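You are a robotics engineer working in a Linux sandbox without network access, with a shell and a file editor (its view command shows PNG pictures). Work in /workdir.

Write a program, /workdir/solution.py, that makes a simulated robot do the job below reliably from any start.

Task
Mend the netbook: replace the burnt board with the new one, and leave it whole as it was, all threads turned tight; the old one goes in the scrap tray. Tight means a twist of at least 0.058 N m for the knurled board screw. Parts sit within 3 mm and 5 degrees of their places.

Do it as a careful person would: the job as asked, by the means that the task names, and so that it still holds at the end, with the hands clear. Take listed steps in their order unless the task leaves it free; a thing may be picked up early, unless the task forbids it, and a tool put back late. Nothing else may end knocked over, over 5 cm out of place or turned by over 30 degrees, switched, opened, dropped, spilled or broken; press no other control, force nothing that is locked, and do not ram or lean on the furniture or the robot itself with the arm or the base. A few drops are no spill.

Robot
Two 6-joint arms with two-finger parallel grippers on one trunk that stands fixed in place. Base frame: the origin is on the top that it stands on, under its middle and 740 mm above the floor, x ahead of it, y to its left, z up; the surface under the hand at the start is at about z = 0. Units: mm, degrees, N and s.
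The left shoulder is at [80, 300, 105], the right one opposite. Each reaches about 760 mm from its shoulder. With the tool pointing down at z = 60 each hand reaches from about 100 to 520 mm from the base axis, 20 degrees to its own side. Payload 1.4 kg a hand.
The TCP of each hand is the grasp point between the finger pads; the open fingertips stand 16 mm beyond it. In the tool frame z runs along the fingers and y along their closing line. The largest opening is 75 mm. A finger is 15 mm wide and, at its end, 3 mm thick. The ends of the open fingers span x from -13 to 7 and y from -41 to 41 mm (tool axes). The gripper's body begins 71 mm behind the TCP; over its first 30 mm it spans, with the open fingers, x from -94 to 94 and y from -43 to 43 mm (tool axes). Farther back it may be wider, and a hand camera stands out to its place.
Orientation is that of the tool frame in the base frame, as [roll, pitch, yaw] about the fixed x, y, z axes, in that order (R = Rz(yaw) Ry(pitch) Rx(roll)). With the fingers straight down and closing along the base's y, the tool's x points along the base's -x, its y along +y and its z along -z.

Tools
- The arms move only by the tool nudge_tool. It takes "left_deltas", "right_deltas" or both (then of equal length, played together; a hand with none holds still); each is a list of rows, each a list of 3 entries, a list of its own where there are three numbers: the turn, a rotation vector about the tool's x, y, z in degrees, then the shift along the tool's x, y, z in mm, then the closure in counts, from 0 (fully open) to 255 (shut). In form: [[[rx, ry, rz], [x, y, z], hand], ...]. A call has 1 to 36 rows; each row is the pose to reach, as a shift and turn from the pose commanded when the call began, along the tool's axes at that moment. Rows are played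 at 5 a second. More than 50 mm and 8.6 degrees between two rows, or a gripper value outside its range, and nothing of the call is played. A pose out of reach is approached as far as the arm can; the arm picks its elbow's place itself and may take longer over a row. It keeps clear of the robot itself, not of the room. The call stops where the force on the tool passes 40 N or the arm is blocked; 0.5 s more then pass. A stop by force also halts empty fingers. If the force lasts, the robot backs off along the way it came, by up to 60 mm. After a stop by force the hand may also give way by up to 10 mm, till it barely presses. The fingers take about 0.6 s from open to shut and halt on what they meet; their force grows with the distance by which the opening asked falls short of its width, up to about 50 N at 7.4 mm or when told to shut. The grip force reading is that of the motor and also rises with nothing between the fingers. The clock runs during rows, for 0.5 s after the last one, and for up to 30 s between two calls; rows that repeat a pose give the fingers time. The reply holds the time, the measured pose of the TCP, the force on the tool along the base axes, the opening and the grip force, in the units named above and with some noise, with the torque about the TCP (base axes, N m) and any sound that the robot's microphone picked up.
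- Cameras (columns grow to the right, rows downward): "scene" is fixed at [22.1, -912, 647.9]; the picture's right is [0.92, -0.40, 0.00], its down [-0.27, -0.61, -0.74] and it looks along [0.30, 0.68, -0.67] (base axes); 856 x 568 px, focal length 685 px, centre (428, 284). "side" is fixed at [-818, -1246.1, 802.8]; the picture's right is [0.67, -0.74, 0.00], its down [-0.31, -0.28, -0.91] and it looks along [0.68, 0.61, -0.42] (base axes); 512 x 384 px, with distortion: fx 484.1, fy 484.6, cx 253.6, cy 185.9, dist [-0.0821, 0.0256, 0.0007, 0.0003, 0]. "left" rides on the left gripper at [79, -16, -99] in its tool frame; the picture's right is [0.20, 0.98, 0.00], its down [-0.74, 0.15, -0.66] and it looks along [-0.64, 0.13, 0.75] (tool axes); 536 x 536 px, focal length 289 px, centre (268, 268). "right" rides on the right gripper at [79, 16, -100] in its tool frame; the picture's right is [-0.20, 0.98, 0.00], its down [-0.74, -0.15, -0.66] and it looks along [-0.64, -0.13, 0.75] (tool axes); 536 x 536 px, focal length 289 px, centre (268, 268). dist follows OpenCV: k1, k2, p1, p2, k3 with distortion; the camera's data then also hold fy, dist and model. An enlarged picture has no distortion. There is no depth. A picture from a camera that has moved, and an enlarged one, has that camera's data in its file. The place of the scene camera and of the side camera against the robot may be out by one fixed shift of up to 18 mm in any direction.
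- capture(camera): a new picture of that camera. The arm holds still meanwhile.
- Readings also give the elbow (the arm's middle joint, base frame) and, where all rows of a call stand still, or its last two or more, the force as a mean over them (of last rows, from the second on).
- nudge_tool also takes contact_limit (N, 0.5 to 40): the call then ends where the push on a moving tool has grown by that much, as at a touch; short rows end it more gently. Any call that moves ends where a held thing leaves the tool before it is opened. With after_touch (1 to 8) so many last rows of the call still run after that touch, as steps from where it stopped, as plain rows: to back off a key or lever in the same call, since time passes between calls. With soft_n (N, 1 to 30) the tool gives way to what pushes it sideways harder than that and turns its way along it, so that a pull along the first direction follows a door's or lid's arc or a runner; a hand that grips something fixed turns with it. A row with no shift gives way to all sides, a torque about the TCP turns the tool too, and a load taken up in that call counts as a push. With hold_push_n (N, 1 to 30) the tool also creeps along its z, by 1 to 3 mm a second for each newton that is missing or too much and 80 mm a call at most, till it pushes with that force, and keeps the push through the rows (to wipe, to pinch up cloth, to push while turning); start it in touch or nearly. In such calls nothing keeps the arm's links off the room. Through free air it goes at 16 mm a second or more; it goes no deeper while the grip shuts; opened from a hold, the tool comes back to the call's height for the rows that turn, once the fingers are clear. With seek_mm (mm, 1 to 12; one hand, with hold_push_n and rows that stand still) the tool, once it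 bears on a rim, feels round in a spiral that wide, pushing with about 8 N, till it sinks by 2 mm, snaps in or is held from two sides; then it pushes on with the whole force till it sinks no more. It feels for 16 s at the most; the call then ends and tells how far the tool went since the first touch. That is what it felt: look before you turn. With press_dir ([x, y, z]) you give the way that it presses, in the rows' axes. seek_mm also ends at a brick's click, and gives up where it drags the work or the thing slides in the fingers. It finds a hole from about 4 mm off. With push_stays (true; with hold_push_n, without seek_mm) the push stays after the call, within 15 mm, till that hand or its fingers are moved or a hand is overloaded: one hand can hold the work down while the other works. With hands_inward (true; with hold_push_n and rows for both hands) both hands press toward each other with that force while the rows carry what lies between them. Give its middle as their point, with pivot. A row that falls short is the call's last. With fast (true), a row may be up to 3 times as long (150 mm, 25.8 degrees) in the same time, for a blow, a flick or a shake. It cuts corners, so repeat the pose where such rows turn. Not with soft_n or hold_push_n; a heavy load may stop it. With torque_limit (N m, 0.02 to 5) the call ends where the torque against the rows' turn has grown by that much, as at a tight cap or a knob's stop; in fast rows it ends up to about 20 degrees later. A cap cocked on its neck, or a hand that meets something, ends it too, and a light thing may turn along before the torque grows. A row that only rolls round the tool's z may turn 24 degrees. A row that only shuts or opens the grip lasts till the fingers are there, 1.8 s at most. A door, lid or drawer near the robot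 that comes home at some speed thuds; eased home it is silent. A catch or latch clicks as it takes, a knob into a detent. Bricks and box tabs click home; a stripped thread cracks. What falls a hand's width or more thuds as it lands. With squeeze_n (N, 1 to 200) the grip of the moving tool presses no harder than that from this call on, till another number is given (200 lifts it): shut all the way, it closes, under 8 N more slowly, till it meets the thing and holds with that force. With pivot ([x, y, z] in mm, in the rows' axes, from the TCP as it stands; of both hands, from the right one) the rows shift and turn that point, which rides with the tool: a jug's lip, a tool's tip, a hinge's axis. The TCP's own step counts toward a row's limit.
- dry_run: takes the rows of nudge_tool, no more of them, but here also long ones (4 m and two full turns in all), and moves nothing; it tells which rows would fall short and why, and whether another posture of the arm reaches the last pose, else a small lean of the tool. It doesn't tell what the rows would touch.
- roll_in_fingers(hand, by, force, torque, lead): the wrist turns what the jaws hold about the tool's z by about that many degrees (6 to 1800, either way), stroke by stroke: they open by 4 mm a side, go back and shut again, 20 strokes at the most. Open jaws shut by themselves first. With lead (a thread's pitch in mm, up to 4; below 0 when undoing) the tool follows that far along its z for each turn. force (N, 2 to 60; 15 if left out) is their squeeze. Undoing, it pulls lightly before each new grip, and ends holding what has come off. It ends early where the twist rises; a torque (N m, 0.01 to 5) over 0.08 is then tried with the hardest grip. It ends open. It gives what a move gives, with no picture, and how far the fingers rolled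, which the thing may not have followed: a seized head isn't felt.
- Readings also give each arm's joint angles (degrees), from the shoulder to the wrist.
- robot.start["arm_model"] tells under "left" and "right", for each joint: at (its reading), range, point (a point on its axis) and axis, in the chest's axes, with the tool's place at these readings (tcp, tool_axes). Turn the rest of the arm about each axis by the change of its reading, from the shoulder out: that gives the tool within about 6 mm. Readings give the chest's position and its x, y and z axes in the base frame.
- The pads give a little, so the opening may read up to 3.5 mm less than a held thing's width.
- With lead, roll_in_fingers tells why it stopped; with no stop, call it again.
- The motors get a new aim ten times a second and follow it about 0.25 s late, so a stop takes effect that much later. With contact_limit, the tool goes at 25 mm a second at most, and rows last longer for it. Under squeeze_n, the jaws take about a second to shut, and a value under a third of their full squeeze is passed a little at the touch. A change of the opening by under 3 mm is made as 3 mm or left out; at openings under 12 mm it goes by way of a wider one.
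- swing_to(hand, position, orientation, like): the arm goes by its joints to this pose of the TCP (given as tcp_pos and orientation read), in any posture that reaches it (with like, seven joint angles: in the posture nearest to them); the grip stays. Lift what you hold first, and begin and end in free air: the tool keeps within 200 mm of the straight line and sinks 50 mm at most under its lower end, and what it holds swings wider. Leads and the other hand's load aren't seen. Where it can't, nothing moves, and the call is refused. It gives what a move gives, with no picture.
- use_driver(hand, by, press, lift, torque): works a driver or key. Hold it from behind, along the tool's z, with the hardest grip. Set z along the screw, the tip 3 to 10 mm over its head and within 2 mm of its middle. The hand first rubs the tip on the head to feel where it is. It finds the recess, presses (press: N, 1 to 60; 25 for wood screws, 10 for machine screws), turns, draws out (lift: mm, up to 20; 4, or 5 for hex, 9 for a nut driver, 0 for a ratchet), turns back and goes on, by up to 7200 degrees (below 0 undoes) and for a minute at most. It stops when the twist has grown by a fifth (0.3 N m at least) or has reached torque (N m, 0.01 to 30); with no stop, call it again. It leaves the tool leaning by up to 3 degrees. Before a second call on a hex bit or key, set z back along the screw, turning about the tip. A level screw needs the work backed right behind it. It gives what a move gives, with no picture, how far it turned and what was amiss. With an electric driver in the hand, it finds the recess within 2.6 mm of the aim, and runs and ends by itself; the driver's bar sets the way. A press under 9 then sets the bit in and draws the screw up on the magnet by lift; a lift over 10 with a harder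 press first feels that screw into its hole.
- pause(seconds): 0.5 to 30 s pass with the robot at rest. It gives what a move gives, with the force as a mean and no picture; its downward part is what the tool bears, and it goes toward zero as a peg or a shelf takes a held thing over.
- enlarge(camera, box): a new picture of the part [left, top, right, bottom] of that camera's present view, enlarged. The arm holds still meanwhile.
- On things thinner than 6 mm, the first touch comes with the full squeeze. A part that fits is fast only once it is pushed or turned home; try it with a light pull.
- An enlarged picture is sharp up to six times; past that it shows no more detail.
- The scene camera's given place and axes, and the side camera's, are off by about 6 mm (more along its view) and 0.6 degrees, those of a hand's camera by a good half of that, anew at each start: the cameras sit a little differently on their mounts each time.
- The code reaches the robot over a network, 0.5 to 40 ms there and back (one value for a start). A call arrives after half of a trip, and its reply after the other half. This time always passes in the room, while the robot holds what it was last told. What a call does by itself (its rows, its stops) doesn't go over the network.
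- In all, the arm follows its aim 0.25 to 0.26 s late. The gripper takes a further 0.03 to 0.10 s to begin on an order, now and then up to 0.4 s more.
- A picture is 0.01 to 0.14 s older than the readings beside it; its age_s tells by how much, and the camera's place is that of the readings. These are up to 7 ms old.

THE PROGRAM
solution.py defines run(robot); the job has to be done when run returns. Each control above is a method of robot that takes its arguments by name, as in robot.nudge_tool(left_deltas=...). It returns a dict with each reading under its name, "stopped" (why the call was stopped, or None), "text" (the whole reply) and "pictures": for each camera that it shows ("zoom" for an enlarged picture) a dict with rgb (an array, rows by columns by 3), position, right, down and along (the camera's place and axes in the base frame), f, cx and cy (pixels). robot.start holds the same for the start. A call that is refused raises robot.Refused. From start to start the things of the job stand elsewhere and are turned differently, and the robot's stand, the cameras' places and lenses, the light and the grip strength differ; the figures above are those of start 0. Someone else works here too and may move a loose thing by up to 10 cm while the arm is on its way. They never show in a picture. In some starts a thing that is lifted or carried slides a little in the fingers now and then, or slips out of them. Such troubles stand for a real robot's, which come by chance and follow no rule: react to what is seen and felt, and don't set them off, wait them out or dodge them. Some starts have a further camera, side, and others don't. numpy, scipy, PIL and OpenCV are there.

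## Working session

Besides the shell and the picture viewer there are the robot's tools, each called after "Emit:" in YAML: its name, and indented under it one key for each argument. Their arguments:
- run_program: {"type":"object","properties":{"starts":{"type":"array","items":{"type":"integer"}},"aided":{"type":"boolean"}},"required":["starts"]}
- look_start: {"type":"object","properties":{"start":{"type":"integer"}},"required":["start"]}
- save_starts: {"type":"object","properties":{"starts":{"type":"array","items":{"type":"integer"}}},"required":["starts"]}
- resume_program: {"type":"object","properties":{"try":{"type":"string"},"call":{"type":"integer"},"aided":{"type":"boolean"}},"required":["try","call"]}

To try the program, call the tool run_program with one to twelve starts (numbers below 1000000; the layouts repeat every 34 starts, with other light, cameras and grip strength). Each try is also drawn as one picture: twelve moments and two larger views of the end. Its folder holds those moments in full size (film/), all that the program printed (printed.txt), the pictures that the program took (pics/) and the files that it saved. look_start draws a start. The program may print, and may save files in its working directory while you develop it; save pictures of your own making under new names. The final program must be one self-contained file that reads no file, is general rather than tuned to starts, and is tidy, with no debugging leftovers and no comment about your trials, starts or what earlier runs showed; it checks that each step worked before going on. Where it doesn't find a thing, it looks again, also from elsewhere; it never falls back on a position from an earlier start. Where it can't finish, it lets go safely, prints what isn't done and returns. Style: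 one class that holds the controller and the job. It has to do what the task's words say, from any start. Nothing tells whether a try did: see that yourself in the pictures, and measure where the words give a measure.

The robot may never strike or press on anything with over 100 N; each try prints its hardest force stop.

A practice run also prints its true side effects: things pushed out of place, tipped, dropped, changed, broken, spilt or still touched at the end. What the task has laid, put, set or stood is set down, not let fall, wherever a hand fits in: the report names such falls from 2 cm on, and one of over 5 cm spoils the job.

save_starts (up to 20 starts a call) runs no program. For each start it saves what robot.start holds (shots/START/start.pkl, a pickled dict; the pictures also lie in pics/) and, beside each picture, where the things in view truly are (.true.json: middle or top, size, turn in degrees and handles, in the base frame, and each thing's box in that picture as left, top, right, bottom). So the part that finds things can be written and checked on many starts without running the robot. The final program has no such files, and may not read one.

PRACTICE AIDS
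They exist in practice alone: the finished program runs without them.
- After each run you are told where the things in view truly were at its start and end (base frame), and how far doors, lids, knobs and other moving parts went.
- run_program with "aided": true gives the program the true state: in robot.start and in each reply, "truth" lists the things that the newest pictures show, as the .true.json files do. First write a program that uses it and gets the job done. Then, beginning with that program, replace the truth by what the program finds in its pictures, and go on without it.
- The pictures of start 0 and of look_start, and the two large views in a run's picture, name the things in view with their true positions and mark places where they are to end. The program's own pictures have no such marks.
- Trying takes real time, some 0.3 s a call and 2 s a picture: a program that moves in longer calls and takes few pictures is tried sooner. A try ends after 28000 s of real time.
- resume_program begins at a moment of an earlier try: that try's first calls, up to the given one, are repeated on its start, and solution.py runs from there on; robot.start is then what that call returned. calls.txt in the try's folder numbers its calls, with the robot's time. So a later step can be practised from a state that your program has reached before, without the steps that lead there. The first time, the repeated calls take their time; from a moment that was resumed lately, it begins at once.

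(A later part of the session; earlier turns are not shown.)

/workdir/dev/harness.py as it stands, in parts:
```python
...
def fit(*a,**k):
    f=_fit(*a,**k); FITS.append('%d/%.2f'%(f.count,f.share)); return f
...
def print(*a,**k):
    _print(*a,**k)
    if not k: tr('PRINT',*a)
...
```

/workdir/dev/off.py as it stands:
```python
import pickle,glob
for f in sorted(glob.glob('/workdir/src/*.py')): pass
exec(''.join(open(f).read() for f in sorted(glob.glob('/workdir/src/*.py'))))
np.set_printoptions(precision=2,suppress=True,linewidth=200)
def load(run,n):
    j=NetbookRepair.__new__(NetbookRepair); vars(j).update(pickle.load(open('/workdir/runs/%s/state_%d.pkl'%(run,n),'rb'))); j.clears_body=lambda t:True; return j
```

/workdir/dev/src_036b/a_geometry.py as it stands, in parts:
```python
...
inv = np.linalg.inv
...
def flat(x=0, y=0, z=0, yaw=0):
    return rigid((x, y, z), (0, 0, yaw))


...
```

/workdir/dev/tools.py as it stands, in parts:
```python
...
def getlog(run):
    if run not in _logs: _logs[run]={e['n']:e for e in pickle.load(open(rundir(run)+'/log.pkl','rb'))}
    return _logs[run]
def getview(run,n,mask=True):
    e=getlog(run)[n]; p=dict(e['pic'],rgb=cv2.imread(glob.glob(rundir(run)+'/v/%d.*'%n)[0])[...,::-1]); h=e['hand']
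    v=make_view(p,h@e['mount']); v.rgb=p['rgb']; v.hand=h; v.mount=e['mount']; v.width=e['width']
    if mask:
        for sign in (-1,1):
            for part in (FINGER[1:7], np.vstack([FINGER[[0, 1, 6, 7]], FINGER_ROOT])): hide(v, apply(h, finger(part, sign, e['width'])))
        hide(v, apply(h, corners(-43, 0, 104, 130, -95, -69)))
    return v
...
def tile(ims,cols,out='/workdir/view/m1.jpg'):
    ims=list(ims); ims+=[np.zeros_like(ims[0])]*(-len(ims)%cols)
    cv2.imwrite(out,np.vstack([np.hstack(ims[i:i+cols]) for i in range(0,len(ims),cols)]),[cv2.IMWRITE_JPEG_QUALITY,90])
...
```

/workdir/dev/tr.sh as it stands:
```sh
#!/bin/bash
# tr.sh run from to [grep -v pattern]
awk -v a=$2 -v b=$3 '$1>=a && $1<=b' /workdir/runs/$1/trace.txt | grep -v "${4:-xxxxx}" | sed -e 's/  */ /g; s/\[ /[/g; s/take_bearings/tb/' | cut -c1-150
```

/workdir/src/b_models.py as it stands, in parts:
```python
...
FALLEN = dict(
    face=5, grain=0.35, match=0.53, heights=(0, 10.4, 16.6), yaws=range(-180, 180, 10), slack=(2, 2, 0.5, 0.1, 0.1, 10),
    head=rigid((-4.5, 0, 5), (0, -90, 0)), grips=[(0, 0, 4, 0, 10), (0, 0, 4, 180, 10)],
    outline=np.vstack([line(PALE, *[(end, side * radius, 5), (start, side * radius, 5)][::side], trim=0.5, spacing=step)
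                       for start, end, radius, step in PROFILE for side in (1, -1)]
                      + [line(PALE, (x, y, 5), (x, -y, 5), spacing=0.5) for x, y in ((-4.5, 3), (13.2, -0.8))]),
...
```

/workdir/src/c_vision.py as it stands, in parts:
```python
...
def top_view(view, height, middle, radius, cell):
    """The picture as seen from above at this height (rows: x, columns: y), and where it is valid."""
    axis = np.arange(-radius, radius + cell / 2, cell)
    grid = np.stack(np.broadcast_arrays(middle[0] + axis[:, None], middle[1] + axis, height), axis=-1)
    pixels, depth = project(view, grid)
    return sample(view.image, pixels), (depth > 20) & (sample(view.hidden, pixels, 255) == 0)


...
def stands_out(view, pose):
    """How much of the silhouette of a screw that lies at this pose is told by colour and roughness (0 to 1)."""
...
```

Emit:
run_program:
  starts: [27,19]
  aided: true

```text
start 27: the program ran to its end; ended at 1239 s after 789 calls; force stops 0; side effects: none; picture: runs/037_start27/film.png
truly, at the start (base frame, mm): new board middle [488.0, -28.0, 15.0], turned 15.0 degrees; knurled board screw middle [403.0, -217.0, 19.0], turned -90.0 degrees; knurled board screw middle [336.0, -217.0, 19.0], turned -90.0 degrees; knurled board screw middle [336.0, -322.0, 19.0], turned -90.0 degrees; netbook cooler middle [382.0, -353.0, 20.0], turned -90.0 degrees; netbook battery middle [289.0, -307.0, 18.0], turned -90.0 degrees; burnt board middle [366.0, -269.0, 21.0], turned -90.0 degrees; scrap top [408.0, -558.0, 4.0], turned -86.0 degrees; wiring chart middle [603.0, 325.0, 133.0], turned -90.0 degrees; red power plug middle [292.0, 173.0, 6.0], turned 180.0 degrees; netbook leaflet middle [606.0, -364.0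, 133.0], turned -89.0 degrees; yellow network plug middle [327.0, 117.0, 7.0], turned 180.0 degrees; black power plug middle [222.0, 168.0, 6.0], turned 180.0 degrees; green data plug middle [257.0, 113.0, 5.0], turned 180.0 degrees; foam pad middle [407.0, -60.0, 5.0], turned -108.0 degrees; scrap tray middle [408.0, -558.0, 13.0], turned -86.0 degrees
truly, at the end (base frame, mm): new board middle [45.0, -631.0, 6.0], turned 179.0 degrees; knurled board screw middle [372.0, -180.0, 9.0], turned -125.0 degrees; knurled board screw middle [293.0, -86.0, 15.0], turned 175.0 degrees; knurled board screw middle [336.0, -322.0, 19.0], turned -90.0 degrees; netbook cooler middle [201.0, -605.0, 8.0], turned 145.0 degrees; netbook battery middle [246.0, -521.0, 8.0], turned -36.0 degrees; burnt board middle [366.0, -270.0, 21.0], turned -90.0 degrees; scrap top [408.0, -558.0, 4.0], turned -86.0 degrees; wiring chart middle [603.0, 325.0, 133.0], turned -90.0 degrees; red power plug middle [292.0, 173.0, 6.0], turned 180.0 degrees; yellow network plug middle [327.0, 117.0, 7.0], turned 180.0 degrees; blue data plug middle [187.0, 123.0, 5.0], turned 180.0 degrees; green data plug middle [257.0, 113.0, 5.0], turned 180.0 degrees; foam pad middle [407.0, -60.0, 5.0], turned -108.0 degrees
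Trouble in storing the first screw: the first screw slipped out of the fingers.
Trouble in storing the first screw: the first screw does not stand in its hole.
Trouble in storing the first screw: the fallen screw is not where it was last seen.
Trouble in storing the second screw: the second screw slipped out of the fingers.
Trouble in storing the second screw: the second screw does not stand in its hole.
Trouble in storing the second screw: the fallen screw is nowhere to be seen.
Trouble in storing the second screw: the fallen screw is nowhere to be seen.
Trouble in storing the second screw: the fallen screw is not where it was last seen.
Trouble in storing the second screw: the fallen screw is not where it was last seen.
GAVE UP at storing the second screw
real time 1291 cpu 262

start 19: the program ran to its end; ended at 1938 s after 1242 calls; force stops 0; side effects: none; picture: runs/037_start19/film.png
truly, at the start (base frame, mm): new board middle [304.0, 10.0, 18.0], turned 20.0 degrees; knurled board screw middle [353.0, -167.0, 19.0], turned -90.0 degrees; knurled board screw middle [286.0, -167.0, 19.0], turned -90.0 degrees; knurled board screw middle [286.0, -272.0, 19.0], turned -90.0 degrees; netbook cooler middle [332.0, -303.0, 20.0], turned -90.0 degrees; netbook battery middle [239.0, -257.0, 18.0], turned -90.0 degrees; burnt board middle [316.0, -219.0, 21.0], turned -90.0 degrees; scrap top [220.0, -520.0, 4.0], turned -85.0 degrees; netbook leaflet middle [542.0, -285.0, 133.0], turned -90.0 degrees; wiring chart middle [553.0, 375.0, 133.0], turned -90.0 degrees; red power plug middle [242.0, 223.0, 6.0], turned 180.0 degrees; yellow network plug middle [277.0, 167.0, 7.0], turned 180.0 degrees; green data plug middle [207.0, 163.0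, 5.0], turned 180.0 degrees; black power plug middle [172.0, 218.0, 6.0], turned 180.0 degrees; scrap tray middle [220.0, -520.0, 13.0], turned -85.0 degrees; foam pad middle [334.0, -18.0, 5.0], turned -85.0 degrees
truly, at the end (base frame, mm): new board middle [60.0, -577.0, 6.0], turned 179.0 degrees; knurled board screw middle [242.0, -6.0, 15.0], turned 66.0 degrees; knurled board screw middle [307.0, -94.0, 9.0], turned 55.0 degrees; netbook cooler middle [162.0, -59.0, 8.0], turned 84.0 degrees; netbook battery middle [-59.0, -554.0, 8.0], turned -89.0 degrees; burnt board middle [316.0, -219.0, 21.0], turned -90.0 degrees; scrap top [220.0, -520.0, 4.0], turned -85.0 degrees; scrap tray middle [220.0, -520.0, 13.0], turned -85.0 degrees; wiring chart middle [553.0, 375.0, 133.0], turned -90.0 degrees; red power plug middle [242.0, 223.0, 6.0], turned 180.0 degrees; green data plug middle [207.0, 163.0, 5.0], turned 180.0 degrees; black power plug middle [172.0, 218.0, 6.0], turned 180.0 degrees; blue data plug middle [137.0, 173.0, 5.0], turned 180.0 degrees; foam pad middle [334.0, -18.0, 5.0], turned -85.0 degrees
Trouble in taking the battery out: the battery slipped out of the fingers.
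Trouble in storing the first screw: the first screw slipped out of the fingers.
Trouble in storing the first screw: the first screw does not stand in its hole.
Trouble in storing the first screw: the fallen screw is not where it was last seen.
Trouble in storing the first screw: the fallen screw is not where it was last seen.
Trouble in storing the second screw: the second screw slipped out of the fingers.
Trouble in storing the second screw: the second screw does not stand in its hole.
Trouble in storing the third screw: the third screw slipped out of the fingers.
Trouble in storing the third screw: the third screw does not stand in its hole.
Trouble in storing the third screw: the fallen screw is nowhere to be seen.
Trouble in storing the third screw: the fallen screw is nowhere to be seen.
Trouble in storing the third screw: the fallen screw is nowhere to be seen.
Trouble in storing the third screw: the fallen screw is nowhere to be seen.
GAVE UP at storing the third screw
real time 2033 cpu 398
```

```bash
cd /workdir; a=$(grep -m1 INJECT runs/037_start27/trace.txt | cut -d' ' -f1); b=$(grep -m1 "after storing the first" runs/037_start27/trace.txt | cut -d' ' -f1); dev/tr.sh 037_start27 $((a+12)) $b " tb \|take_bearings\|line_up" | sed 's/ lag \[[^]]*\]//' | cut -c1-135
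```

```text
217 see_head FAILED the first screw is not where it should be ['1/0.02', '1/0.02', '11/0.20', '10/0.18']
218 travel [-40.02 232.89 48.9 0. -2.99] miss [0.46 -1.45 -0.93] F [-0.4, 0.4, 1.1]
222 see_head FAILED the first screw is not where it should be ['0/0.00', '1/0.02', '11/0.20', '11/0.20']
222 PRINT Trouble in storing the first screw: the first screw does not stand in its hole.
223 travel [-1.48 173.62 110. 0. 29.38] miss [-2.52 -1.9 -0.65] F [-4.7, -1.8, -2.4]
225 spot fallen screw True 34/0.52 34/0.52 39/0.60 [-11.77 160.84 -0. 0. -54.94]
225 find fallen screw [-11.77 160.84 -0. 0. -54.94] calls 3
226 travel [-11.37 160.27 50.6 0. -54.94] miss [1.46 -0.76 -2.5 ] F [0.6, 0.4, 1.5]
227 refit fallen screw 31/0.48>37/0.57 [0.68 -0.97 0.07 -0.4 -0.14 3.97] at [-11.09 159.88 0.07 0.42 -50.97]
229 refit fallen screw 33/0.51 [-0.24 0.49 0.28 0.33 0.56 -0.33] at [-11.33 160.37 0.35 0.42 -51.3 ]
231 refit fallen screw 38/0.58>43/0.66 [-0.13 1.13 -0.33 3.58 3.16 -2.71] at [-11.46 161.5 0.02 5.02 -53.97]
233 refit fallen screw 43/0.66 [0.15 -0.97 0.27 -3.36 -3.12 1.4 ] at [-11.32 160.54 0.29 0.46 -52.6 ]
235 refit fallen screw 33/0.51>35/0.54 [-0.03 1.09 0.28 -0.01 -0.17 -1.14] at [-11.34 161.63 0.57 0.31 -53.74]
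237 refit fallen screw 34/0.52>42/0.65 [-1.11 -0.27 -0.16 5.78 1.4 5.23] at [-12.45 161.36 0.41 6.18 -48.62]
239 refit fallen screw 29/0.45>34/0.52 [1.32 -0.54 0.35 -5.71 -1.36 -0.27] at [-11.13 160.82 0.76 0.57 -48.79]
241 refit fallen screw 41/0.63 [-1.12 0.21 0.25 0.48 -0.44 1.03] at [-12.25 161.03 1.01 0.66 -47.76]
243 refit fallen screw 23/0.35>32/0.49 [0.74 0.54 0.21 -0.85 0.89 -5.85] at [-11.51 161.57 1.21 0.99 -53.61]
245 refit fallen screw 30/0.46>37/0.57 [-0.09 0.62 -0.5 4.01 3.66 -3.06] at [-11.6 162.19 0.72 6.05 -56.55]
247 refit fallen screw 40/0.62 [-0.06 -1.02 0.16 -3.34 -4. 1.56] at [-11.66 161.17 0.88 0.84 -55.07]
249 refit FAILED the fallen screw is not where it was last seen ['23/0.35>29/0.45']
249 recover FAILED the fallen screw is not where it was last seen ['29/0.45>34/0.52', '41/0.63', '23/0.35>32/0.49', '30/0.46>37/0.57', 
249 PRINT Trouble in storing the first screw: the fallen screw is not where it was last seen.
250 travel [-2.85 165.91 110. 0. 28.29] miss [-0.21 -0.99 -0.37] F [1.8, -0.1, 0.6]
252 spot fallen screw True 32/0.49 39/0.60>42/0.65 41/0.63 [-12.71 162.09 0.83 0.84 -54.13]
252 find fallen screw [-12.71 162.09 0.83 0.84 -54.13] calls 3
253 travel [-12.08 161.31 53.92 0.84 -54.13] miss [0.48 1.18 -0.58] F [0.4, 1.6, 1.2]
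254 refit fallen screw 34/0.52>39/0.60 [1.42 -1.09 0.53 -0.5 0.06 0.29] at [-11.29 161. 1.36 0.68 -53.84]
256 refit fallen screw 30/0.46>34/0.52 [0.07 0.4 0.63 -0.15 0.02 -0.94] at [-11.21 161.4 1.99 0.7 -54.78]
258 refit fallen screw 30/0.46>34/0.52 [-1.1 1.61 0.6 0.33 -0. 1.79] at [-12.32 163.01 2.6 0.74 -52.99]
260 refit fallen screw 37/0.57 [0.4 0.5 0.29 -0.29 -0.4 -1.06] at [-11.92 163.51 2.89 0.29 -54.05]
262 refit fallen screw 31/0.48 [-0.63 -0.25 0.34 0.09 0.18 1.3 ] at [-12.55 163.25 3.23 0.47 -52.75]
265 press (1, 8) calls 3 [1.09 0.19 -3.82] F [-0.1, -0.3, 2.0] over 1.7 False
266 hold fallen screw 8.2 39.1
269 travel [-90.72 234.48 41.38 0.1 2.69] miss [1.5 -0.32 -2.94] F [-0.7, 0.0, 1.4]
273 press (3, 16) calls 3 [-1.03 -0.29 -3.01] F [-2.1, -2.1, 7.2] over 3.4 False
277 refit fallen screw 44/0.68 [0.62 0.59 0.43 -0.61 0.15 -0.03] at [-92.31 236.6 4.36 0.74 3.86]
279 travel [-101.04 236.2 41.62 39.64 3.86] miss [1.37 0.11 0.81] F [-0.5, -0.3, 1.6]
280 see_head 56/1.00 56/1.00 [-0.03 0.96 -2.83 -12.45 -0.84 0.08] at [-96.8 237.32 6.55 89.63 3.94] grip 
282 see_head 56/1.00 56/1.00 [-0.03 -0.53 -0.1 -12.59 -0.85 0.08] at [-96.83 236.79 6.46 89.63 3.95] grip 
284 see_head 56/1.00 56/1.00 [0. 0.22 -0.52 -12.6 -0.85 0.08] at [-96.82 237.02 5.94 89.63 3.95] grip 
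285 press (1, 3) calls 0 [0. 0. 0.] F [-0.8, 1.5, 8.5] over 1.6 False
286 hold first screw 8.0 44.3
287 see_head 56/1.00 56/1.00 [0.4 1.94 1.24 -21.74 -1.47 0.14] at [-96.43 238.95 7.18 89.63 4.01] grip [4.18 0.08 10.34]
287 recover grip [4.18 0.08 10.34 49.58 -14.96] [([403.0, -218.0, 19.0], -90.0, 0), ([246.0, -80.0, 6.0], 95.0, 90), ([336.0, -322.0, 1
291 travel [-48.75 232.53 46.69 40. 152. ] miss [-0.38 1.07 1.15] F [-0.1, -0.1, 1.2]
293 see_head 56/1.00 56/1.00 [0.03 0.03 0. -0.1 0.05 -0.63] at [-38.64 226.16 37.64 10.32 172.46] grip [4.19 0.04 10.34]
302 press (3, 14.0) calls 7 [1.51 -1.74 -4.6 ] F [-2.9, 0.1, 6.7] over 6.8 False
304 see_head 56/1.00 56/1.00 [0. -0. 0. -0.02 0.01 -0.14] at [-38.6 227.02 29.48 8.77 173.45] grip [4.2 0.04 10.34]
327 press (3, 12.8) calls 10 [0.83 -1.09 -8.98] F [-2.5, 0.7, 5.4] over 6.8 False
329 see_head 56/1.00 56/1.00 [-0. -0. -0. -0.04 0.02 -0.3 ] at [-38.69 231.1 24.01 8.39 173.57] grip [4.2 0.04 10.34]
329 insert calls 40 [([403.0, -218.0, 19.0], -90.0, 0), ([293.0, -87.0, 15.0], 175.0, 8), ([336.0, -322.0, 19.0], -90.0, 0)]
333 travel [-40.2 233.4 48.9 0. 42.01] miss [-1.48 1.28 -0.79] F [1.4, 2.0, 0.7]
338 see_head 56/1.00 56/1.00 [0.38 -0.59 0.31 -0. 0. -6.17] at [-40.34 232.34 24.01 0. -6.17] grip 
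338 ## checkpoint after storing the first screw t 368.4
338 ==== undoing the second screw
```

```bash
cd /workdir; python3 - <<'E'
exec(open('dev/tools.py').read())
for r in ('037_start27','037_start19'):
    L=getlog(r); last=None
    for n,e in L.items():
        T=[(t['centre'],t['tilt']) for t in e['reply'].get('truth') or [] if 'screw' in t['name'] and t['centre'][2]<12]
        if T and T!=last: print(r,n,T); last=T
E
grep "fallen screw True\|FAILED the fallen screw is not" runs/037_start27/trace.txt | awk '$1>400' | grep -v recover | sed 's/  */ /g' | cut -c1-130; grep "fallen screw True" runs/037_start19/trace.txt | awk '$1>600' | sed 's/  */ /g' | cut -c1-130 | head -8
```

```text
037_start27 201 [([322.0, -160.0, 5.0], 90)]
037_start27 266 [([323.0, -160.0, 5.0], 90)]
037_start27 270 [([247.0, -83.0, 7.0], 90)]
037_start27 271 [([246.0, -83.0, 6.0], 90)]
037_start27 272 [([246.0, -83.0, 5.0], 90)]
037_start27 286 [([246.0, -80.0, 6.0], 90)]
037_start27 417 [([372.0, -178.0, 10.0], 165)]
037_start27 418 [([372.0, -180.0, 9.0], 180)]
037_start19 233 [([263.0, -74.0, 5.0], 90)]
037_start19 287 [([264.0, -73.0, 5.0], 90)]
037_start19 292 [([329.0, -474.0, 11.0], 88)]
037_start19 293 [([329.0, -474.0, 9.0], 88)]
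037_start19 295 [([329.0, -474.0, 8.0], 88)]
037_start19 296 [([329.0, -474.0, 6.0], 88)]
037_start19 297 [([329.0, -474.0, 5.0], 88)]
037_start19 298 [([329.0, -474.0, 5.0], 89)]
037_start19 299 [([329.0, -475.0, 5.0], 88)]
037_start19 300 [([329.0, -475.0, 5.0], 90)]
037_start19 446 [([325.0, -102.0, 5.0], 90)]
037_start19 494 [([321.0, -103.0, 5.0], 89)]
037_start19 499 [([334.0, -470.0, 5.0], 89)]
037_start19 504 [([334.0, -470.0, 5.0], 90)]
037_start19 645 [([307.0, -94.0, 9.0], 180)]
779 spot fallen screw True 25/0.38 25/0.38>27/0.42 34/0.52 [ -73.01 417.16 0.07 0.01 -179.77]
781 spot fallen screw True 22/0.34 31/0.48 29/0.45 [-72.12 415.71 0. 0. 171.64]
783 refit FAILED the fallen screw is not where it was last seen ['23/0.35']
786 spot fallen screw True 29/0.45 30/0.46 35/0.54 [-72.99 416.34 -0.05 0. 172.4 ]
788 refit FAILED the fallen screw is not where it was last seen ['15/0.23>20/0.31']
727 spot fallen screw True 42/0.65 27/0.42>36/0.55 37/0.57 [ 0.67 0.95 16.63 0.01 -176.64]
930 spot fallen screw True 17/0.26>34/0.52 19/0.29>34/0.52 38/0.58 [-296.29 -390.19 -0.02 0. 164.67]
1014 spot fallen screw True 44/0.68 32/0.49>41/0.63 34/0.52 [ 0.25 0.93 16.63 0.01 -176.13]
1076 spot fallen screw True 21/0.32>34/0.52 19/0.29 42/0.65 [-296.49 -389.86 -0.06 0. 164.23]
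```

```bash
cd /workdir; cat > dev/r8.py <<'E'
exec(open('/workdir/dev/tools.py').read()); exec(open('/workdir/dev/off.py').read())
ims=[]
for run in ('037_start27','037_start19'):
  for l in open('runs/%s/trace.txt'%run):
    m=re.match(r'(\d+) +spot fallen screw True .*\[(.*)\]',l)
    if m:
        p=np.array(m[2].split(),float); pose=flat(*p[:3],p[4]); v=getview(run,int(m[1]))
        print(run,m[1],p,'%.2f %.2f %.2f'%(fit(v,FALLEN['outline'],pose,(.1,.1),.5,detail=.28).share,fit(v,FALLEN['outline'],pose,(.1,.1),1.1,detail=1).share,stands_out(v,pose)))
        v.camera=inv(pose)@v.camera; ims.append(np.ascontiguousarray(top_view(v,5,(3,0),14,.25)[0][...,::-1]).astype(np.uint8))
tile(ims,10)
E
python3 dev/r8.py
```

```text
037_start27 225 [-11.77 160.84  -0.     0.   -54.94] 0.66 0.66 0.83
037_start27 252 [-12.71 162.09   0.83   0.84 -54.13] 0.62 0.62 0.83
037_start27 779 [ -73.01  417.16    0.07    0.01 -179.77] 0.52 0.52 0.60
037_start27 781 [-72.12 415.71   0.     0.   171.64] 0.51 0.51 0.64
037_start27 786 [-72.99 416.34  -0.05   0.   172.4 ] 0.52 0.52 0.65
037_start19 253 [-19.4  200.18  -0.01   0.   -75.69] 0.78 0.78 0.83
037_start19 264 [-19.99 200.35   0.81   0.33 -75.78] 0.83 0.83 0.84
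037_start19 277 [-19.55 200.57   0.17   0.   -76.18] 0.80 0.80 0.82
037_start19 472 [ 45.96 162.96   0.01   0.   106.66] 0.72 0.72 0.79
037_start19 727 [   0.67    0.95   16.63    0.01 -176.64] 0.55 0.55 0.67
037_start19 930 [-296.29 -390.19   -0.02    0.    164.67] 0.63 0.62 0.68
037_start19 1014 [   0.25    0.93   16.63    0.01 -176.13] 0.62 0.62 0.69
037_start19 1076 [-296.49 -389.86   -0.06    0.    164.23] 0.58 0.58 0.70
```

View /workdir/view/m1.jpg

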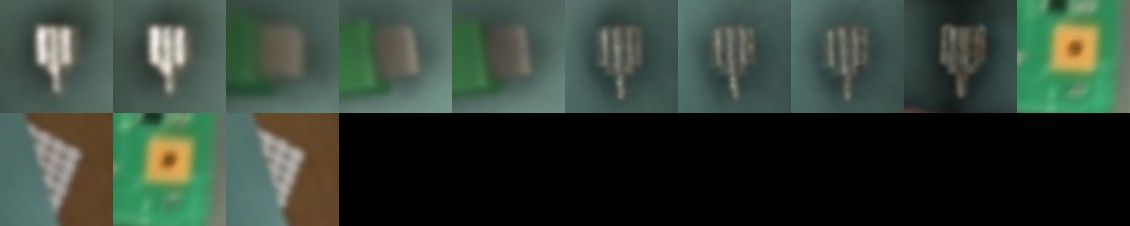

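```bash
cd /workdir && wc -l src/* && cat src/a_geometry.py src/b_models.py
```

```text
   80 src/a_geometry.py
  160 src/b_models.py
  199 src/c_vision.py
  270 src/d_control.py
  178 src/e_looking.py
  196 src/f_handling.py
  253 src/g_screws.py
  105 src/h_job.py
 1441 total
"""Replace the burnt main board of a netbook, using the right arm and its hand camera.

All poses are 4 x 4 matrices in the bench frame: its origin lies on the table under the middle of
the clamped netbook, x points at the hinges and z up. Lengths are in mm, angles in degrees.
Things are found by fitting their measured outlines to the edges in the hand camera's pictures.
The same pictures show where the hand truly is, which corrects the arm's readings.
"""
from contextlib import suppress
from itertools import product
from types import SimpleNamespace

import cv2
import numpy as np
from scipy.ndimage import map_coordinates
from scipy.spatial.transform import Rotation

inv = np.linalg.inv
norm = np.linalg.norm


# ---------------------------------------------------------------------------------- geometry

def rigid(shift=(0, 0, 0), turn=(0, 0, 0)):
    """The pose with this position and this rotation vector."""
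    pose = np.eye(4)
    pose[:3, :3] = cv2.Rodrigues(np.radians(np.asarray(turn, float)))[0]
    pose[:3, 3] = shift
    return pose


def flat(x=0, y=0, z=0, yaw=0):
    return rigid((x, y, z), (0, 0, yaw))


def downward(x, y, z, yaw):
    """A tool pose with the fingers down; at yaw 0 the camera looks along +x."""
    return flat(x, y, z, yaw) @ np.diag([-1.0, 1, -1, 1])


def raised(pose, height):
    return flat(z=height) @ pose


def apply(pose, points):
    """Points moved by a pose, or by each of a stack of poses."""
    shift = pose[:3, 3] if pose.ndim == 2 else pose[:, None, :3, 3]
    return np.asarray(points, float) @ pose[..., :3, :3].swapaxes(-1, -2) + shift


def gap(a, b):
    """The shift and the rotation vector that lead from pose b to pose a, in the outer axes."""
    turn = Rotation.from_matrix(a[:3, :3] @ b[:3, :3].T).as_rotvec(degrees=True)
    return np.r_[a[:3, 3] - b[:3, 3], turn]


def moved(pose, step):
    """The pose after a step such as gap() gives."""
    result = rigid(turn=step[3:]) @ pose
    result[:3, 3] = pose[:3, 3] + step[:3]
    return result


def wrap(angle):
    return (angle + 180) % 360 - 180


def yaw_of(pose):
    return np.degrees(np.arctan2(-pose[0, 1], pose[1, 1]))


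def tilt_of(pose):
    return np.degrees(np.arccos(min(1.0, abs(pose[2, 2]))))


def corners(x, y, dx, dy, low, high):
    """The eight corners of an upright block with this middle, size and range of heights."""
    return np.array([(x + i * dx / 2, y + j * dy / 2, z)
                     for i in (-1, 1) for j in (-1, 1) for z in (low, high)])


# ---------------------------------------------------------------------------------- outlines
# An outline has one row for each edge point: place (3), tangent (3), the mix of red, green and
# blue that is higher inside than outside (3), and from which side the edge can be seen (1).

LIGHT, DARK = (0.33, 0.34, 0.33), (-0.33, -0.34, -0.33)
GREEN, ORANGE, OCHRE, RED = (-0.6, 1, -0.4), (1, -0.5, -0.5), (0.6, -1, 0), (0.7, -0.7, 0)
PALE, BLACK, LACQUER = (1, 0, 0), (0, -1, 0), (-0.9, 0.7, -0.4)
ANY, FAR, NEAR = 0, 1, -1


def edge_rows(points, tangents, colour, side):
    count = len(points)
    return np.c_[points, np.broadcast_to(tangents, (count, 3)), np.tile((*colour, side), (count, 1))]


def line(colour, start, end, side=ANY, trim=0.0, spacing=1.5):
    start, end = np.array(start, float), np.array(end, float)
    length = norm(end - start)
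    count = max(2, int((length - 2 * trim) / spacing))
    along = trim + (np.arange(count) + 0.5) * (length - 2 * trim) / count
    tangent = (end - start) / length
    return edge_rows(start + along[:, None] * tangent, tangent, colour, side)


def rectangle(colour, x, y, dx, dy, z, side=ANY, trim=0.3, spacing=1.5, omit=()):
    """A level rectangle; omit names sides to leave out, such as '+x'."""
    ring = [(x + i * dx / 2, y + j * dy / 2, z) for i, j in ((1, -1), (1, 1), (-1, 1), (-1, -1), (1, -1))]
    return np.vstack([line(colour, a, b, side, trim, spacing)
                      for a, b, name in zip(ring, ring[1:], ('+x', '+y', '-x', '-y')) if name not in omit])


def circle(colour, x, y, radius, z, side=ANY, spacing=1.5):
    angles = np.linspace(0, 2 * np.pi, max(12, int(2 * np.pi * radius / spacing)), endpoint=False)
    cos, sin = np.cos(angles), np.sin(angles)
    return edge_rows(np.c_[x + radius * cos, y + radius * sin, z + 0 * cos], np.c_[-sin, cos, 0 * cos],
                     colour, side)


def block(colour, x, y, dx, dy, low, high, **options):
    """The silhouette of an upright block: the far edges of its top, the near ones of its foot."""
    return np.vstack([rectangle(colour, x, y, dx, dy, high, FAR, **options),
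                      rectangle(colour, x, y, dx, dy, low, NEAR, **options)])


def path(colour, points, **options):
    return np.vstack([line(colour, a, b, **options) for a, b in zip(points, points[1:])])


def placed(pose, outline):
    return np.c_[apply(pose, outline[:, :3]), outline[:, 3:6] @ pose[:3, :3].T, outline[:, 6:]]


# The silhouette of a finger in the tool frame, with y counted outward from its pad.
FINGER = np.array([(7.1, 19.77, -43.02), (6.76, 7.63, -13.39), (6.54, 2.92, 13.61), (7.27, 1.65, 13.3),
                   (6.16, -0.04, 13.71), (-4.27, 0, 13.87), (-16.72, 0.03, 0.2), (-42.3, 1.81, -27.64)])
FINGER_ROOT = np.array([(-70, 4, -60), (7, 4, -75), (7, 32, -75), (7, 28, -58)])
# The outermost points of the hand: its fingertips, the back of its body, and its camera.
HAND = np.array([(0, -41, 15), (0, 41, 15), (-94, -43, -71), (-94, 43, -71), (100, -5, -90), (100, 37, -90)])


def finger(points, sign, opening):
    return points * (1, sign, 1) + (0, sign * opening / 2, 0)


def fingers_outline(opening):
    return np.vstack([path(DARK, finger(FINGER, sign, opening)[::sign]) for sign in (-1, 1)])


def pinch(x, y, z, yaw, lean=0):
    """The tool's pose with its fingertips at this point; a lean lowers the camera's side."""
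    return (downward(x, y, z + 4 * abs(np.sin(np.radians(lean))), yaw) @ rigid(turn=(0, -lean, 0))
            @ rigid((-0.7, 0, -14.6)))


# ------------------------------------------------------------------------------------ things
# A thing has its origin in the middle of its underside, a screw in the middle of its head's top.
# face: the height of most of its outline. grain: how coarse that outline is. match: the share of it
# that tells the thing from others. solids: blocks that enclose it. seat: its pose in the netbook.
# grips: places and yaws of the fingertips, and the width there. push: the force that seats it.
# holes: where screws go in. undone: turns from a screw's seat. fumbles: grips that failed in a row.

SCREW_HOLES = [(-30, 52, 1.6), (37, 52, 1.6), (-30, -52, 1.6)]
RACK_HOLES = [(0, y, 12) for y in (-30, 0, 30)]
HEAD, SHANK, PITCH, TURNS, TIGHT = 11.7, 6.0, 0.5, 6.0, 0.058

BOARD = dict(
    seat=flat(35, 48, 15), face=1.6, push=0, holes=SCREW_HOLES,
    grips=[(8, 13, 3.6, -90, 12), (8, 8, 3.6, 90, 12), (8, 14, 3.6, 0, 40), (8, 14, 3.6, 180, 40)],
    outline=np.vstack(
        [rectangle(LACQUER, 0, 0, 96, 126, 1.6, trim=4, spacing=2.5),
         block(BLACK, 8, 14, 12, 40, 1.6, 12.3, trim=1), rectangle(PALE, 8, 14, 4.1, 34.1, 12.65, spacing=3),
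         rectangle(PALE, 42, -18, 12.2, 16.2, 7.4, omit=['+x'])]
        + [rectangle(PALE, 41, y, 14.2, 14.2, 7.9, omit=['+x']) for y in (6, 26)]
        + [rectangle(PALE, -24.5, y, 6.9, 6.6, 4.4) for y in (11.9, 20.9, 29.9)]
        + [rectangle(ORANGE, x, y, 11.2, 11.2, 1.7) for x, y, _ in SCREW_HOLES]),
    solids=[corners(0, 0, 96, 126, 0, 1.6), corners(8, 14, 12, 40, 0, 12.6), corners(41, 4, 14, 60, 0, 8)])
COOLER = dict(
    seat=flat(45, -62, 12), face=14, push=30, grips=[(1, 0, 3.5, 0, 52), (1, 0, 3.5, 180, 52)],
    outline=np.vstack(
        [rectangle(LIGHT, 0, 0, 52.2, 52.2, 14, trim=9), circle(DARK, 0, 0, 17.25, 14),
         circle(LIGHT, 0, 0, 7.85, 13), rectangle(ORANGE, 0, 78, 28.1, 28.1, 8.65),
         rectangle(LIGHT, 0, 78, 34, 10, 9.7)]
        + [rectangle(LIGHT, x, -33.3, 11.2, 10.4, 7.05, trim=2.5, omit=['+y']) for x in (-20, 20)]),
    solids=[corners(5, 0, 64, 52, 0, 15), corners(0, -33, 52, 11, 6, 7), corners(0, 78, 34, 28, 6, 13),
            corners(16, 45, 38, 40, 9, 16)])
BATTERY = dict(
    seat=flat(-55, 10, 10), face=16.3, push=30, match=0.85, grips=[(0, -5, 8, -90, 48), (0, -10, 8, 90, 48)],
    outline=np.vstack(
        [rectangle(LIGHT, -10.77, -14.05, 10.2, 73, 16.2), rectangle(LIGHT, 45.8, 18, 5.6, 18.1, 14.5, spacing=0.7)]),
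    solids=[corners(0, 0, 48, 160, 0, 16.4), corners(36, 18, 26, 20, 5, 15)])
SCREW = dict(
    face=0, undone=0.0, solids=[corners(0, 0, 10, 10, -HEAD, 0)],
    outline=np.vstack([placed(flat(yaw=yaw), path(DARK, [(0.5, -0.5, 0), (2.5, -0.5, 0), (2.5, 0.5, 0), (0.5, 0.5, 0)],
                                                  trim=0.15, spacing=0.25)) for yaw in (0, 90, 180, 270)]))
PROFILE = [(-4.5, 4.5, 5, 0.8), (4.5, 7.2, 3, 0.5), (7.2, 13.2, 1.25, 0.4)]
FALLEN = dict(
    face=5, grain=0.35, match=0.53, heights=(0, 10.4, 16.6), yaws=range(-180, 180, 10), slack=(2, 2, 0.5, 0.1, 0.1, 10),
    head=rigid((-4.5, 0, 5), (0, -90, 0)), grips=[(0, 0, 4, 0, 10), (0, 0, 4, 180, 10)],
    outline=np.vstack([line(PALE, *[(end, side * radius, 5), (start, side * radius, 5)][::side], trim=0.5, spacing=step)
                       for start, end, radius, step in PROFILE for side in (1, -1)]
                      + [line(PALE, (x, y, 5), (x, -y, 5), spacing=0.5) for x, y in ((-4.5, 3), (13.2, -0.8))]),
    solids=[corners(4.35, 0, 17.7, 10, 0, 10)])
LEVEL = dict(heights=(0,), yaws=range(-90, 90, 4), slack=(8, 8, 0.7, 0.3, 0.3, 6))
RACK = dict(
    LEVEL, face=10, holes=RACK_HOLES, solids=[corners(0, 0, 32, 90, 0, 12)],
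    outline=np.vstack([block(OCHRE, 0, 0, 32.2, 90.2, 0, 12, trim=4)]
                      + [circle(DARK, x, y, 2.05, z, spacing=0.5) for x, y, z in RACK_HOLES]))
TRAY = dict(
    LEVEL, face=16, grain=2.5, solids=[corners(0, 0, 141, 167, 0, 26)],
    outline=np.vstack([rectangle(RED, 0, 0, 140.5, 166.8, 24.6, trim=12, spacing=3),
                       rectangle(RED, 0, 0, 135, 160, 1, NEAR, trim=12, spacing=6)]))
GUIDE = np.array([(27.7, 83.5), (14.55, 83.5), (14.55, 80.35), (24.55, 80.35), (24.55, 70.35), (27.7, 70.35),
                  (27.7, 83.5)])
CASE = np.vstack(
    [rectangle(GREEN, -8, -80, 21.9, 79.8, 11.7), rectangle(LIGHT, -7.95, -83.9, 18.1, 50.1, 12.2),
     rectangle(LIGHT, 1.07, 0, 175.95, 256, 10.35, FAR, trim=3, spacing=4, omit=['+y']),
     rectangle(DARK, 1.1, 0, 182, 261.8, 15.3, FAR, trim=3, spacing=4, omit=['-y', '+y'])]
    + [path(DARK, [(x, y, z) for x, y in (GUIDE * (i, j) + (-54.75, 9.85))[::i * j]], side=side, trim=0.5)
       for i in (-1, 1) for j in (-1, 1) for z, side in ((14.75, FAR), (10.45, NEAR))]
    + [block(DARK, -72, y, 22, 28, 11.4, 14.15, trim=1.5, omit=['-x', outer])
       for y, outer in ((-110, '-y'), (110, '+y'))]
    + [circle(LIGHT, -71.75, y, 8, 15.45) for y in (-109.7, 109.7)]
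    + [rectangle(ORANGE, x, y, 19.8, 22, 18.7, FAR, trim=1.5, omit=[inner])
       for x in (-55, 55) for y, inner in ((-136.8, '+y'), (136.8, '-y'))]
    + [line(ORANGE, (x - 8 * j, 125.8 * j, 18.4), (x + 8 * j, 125.8 * j, 18.4), spacing=0.5)
       for x in (-55, 55) for j in (-1, 1)])
NETBOOK = np.vstack([CASE] + [placed(part['seat'], part['outline']) for part in (BOARD, COOLER, BATTERY)])


def footprint(part):
    """Points that cover the ground under a part."""
    return np.vstack([np.mgrid[low[0]:high[0]:5j, low[1]:high[1]:8j, 0:1].reshape(3, -1).T
                      for low, high in (solid[[0, -1]] for solid in part.solids)])


def thing(name, model, **state):
    usual = dict(name=name, pose=None, seated=False, missed=False, fumbles=0, grain=1, match=0.6,
                 heights=(0, 11, 22), yaws=range(-180, 180, 4), slack=(6, 5))
    return SimpleNamespace(**{**usual, **model, **state})
```

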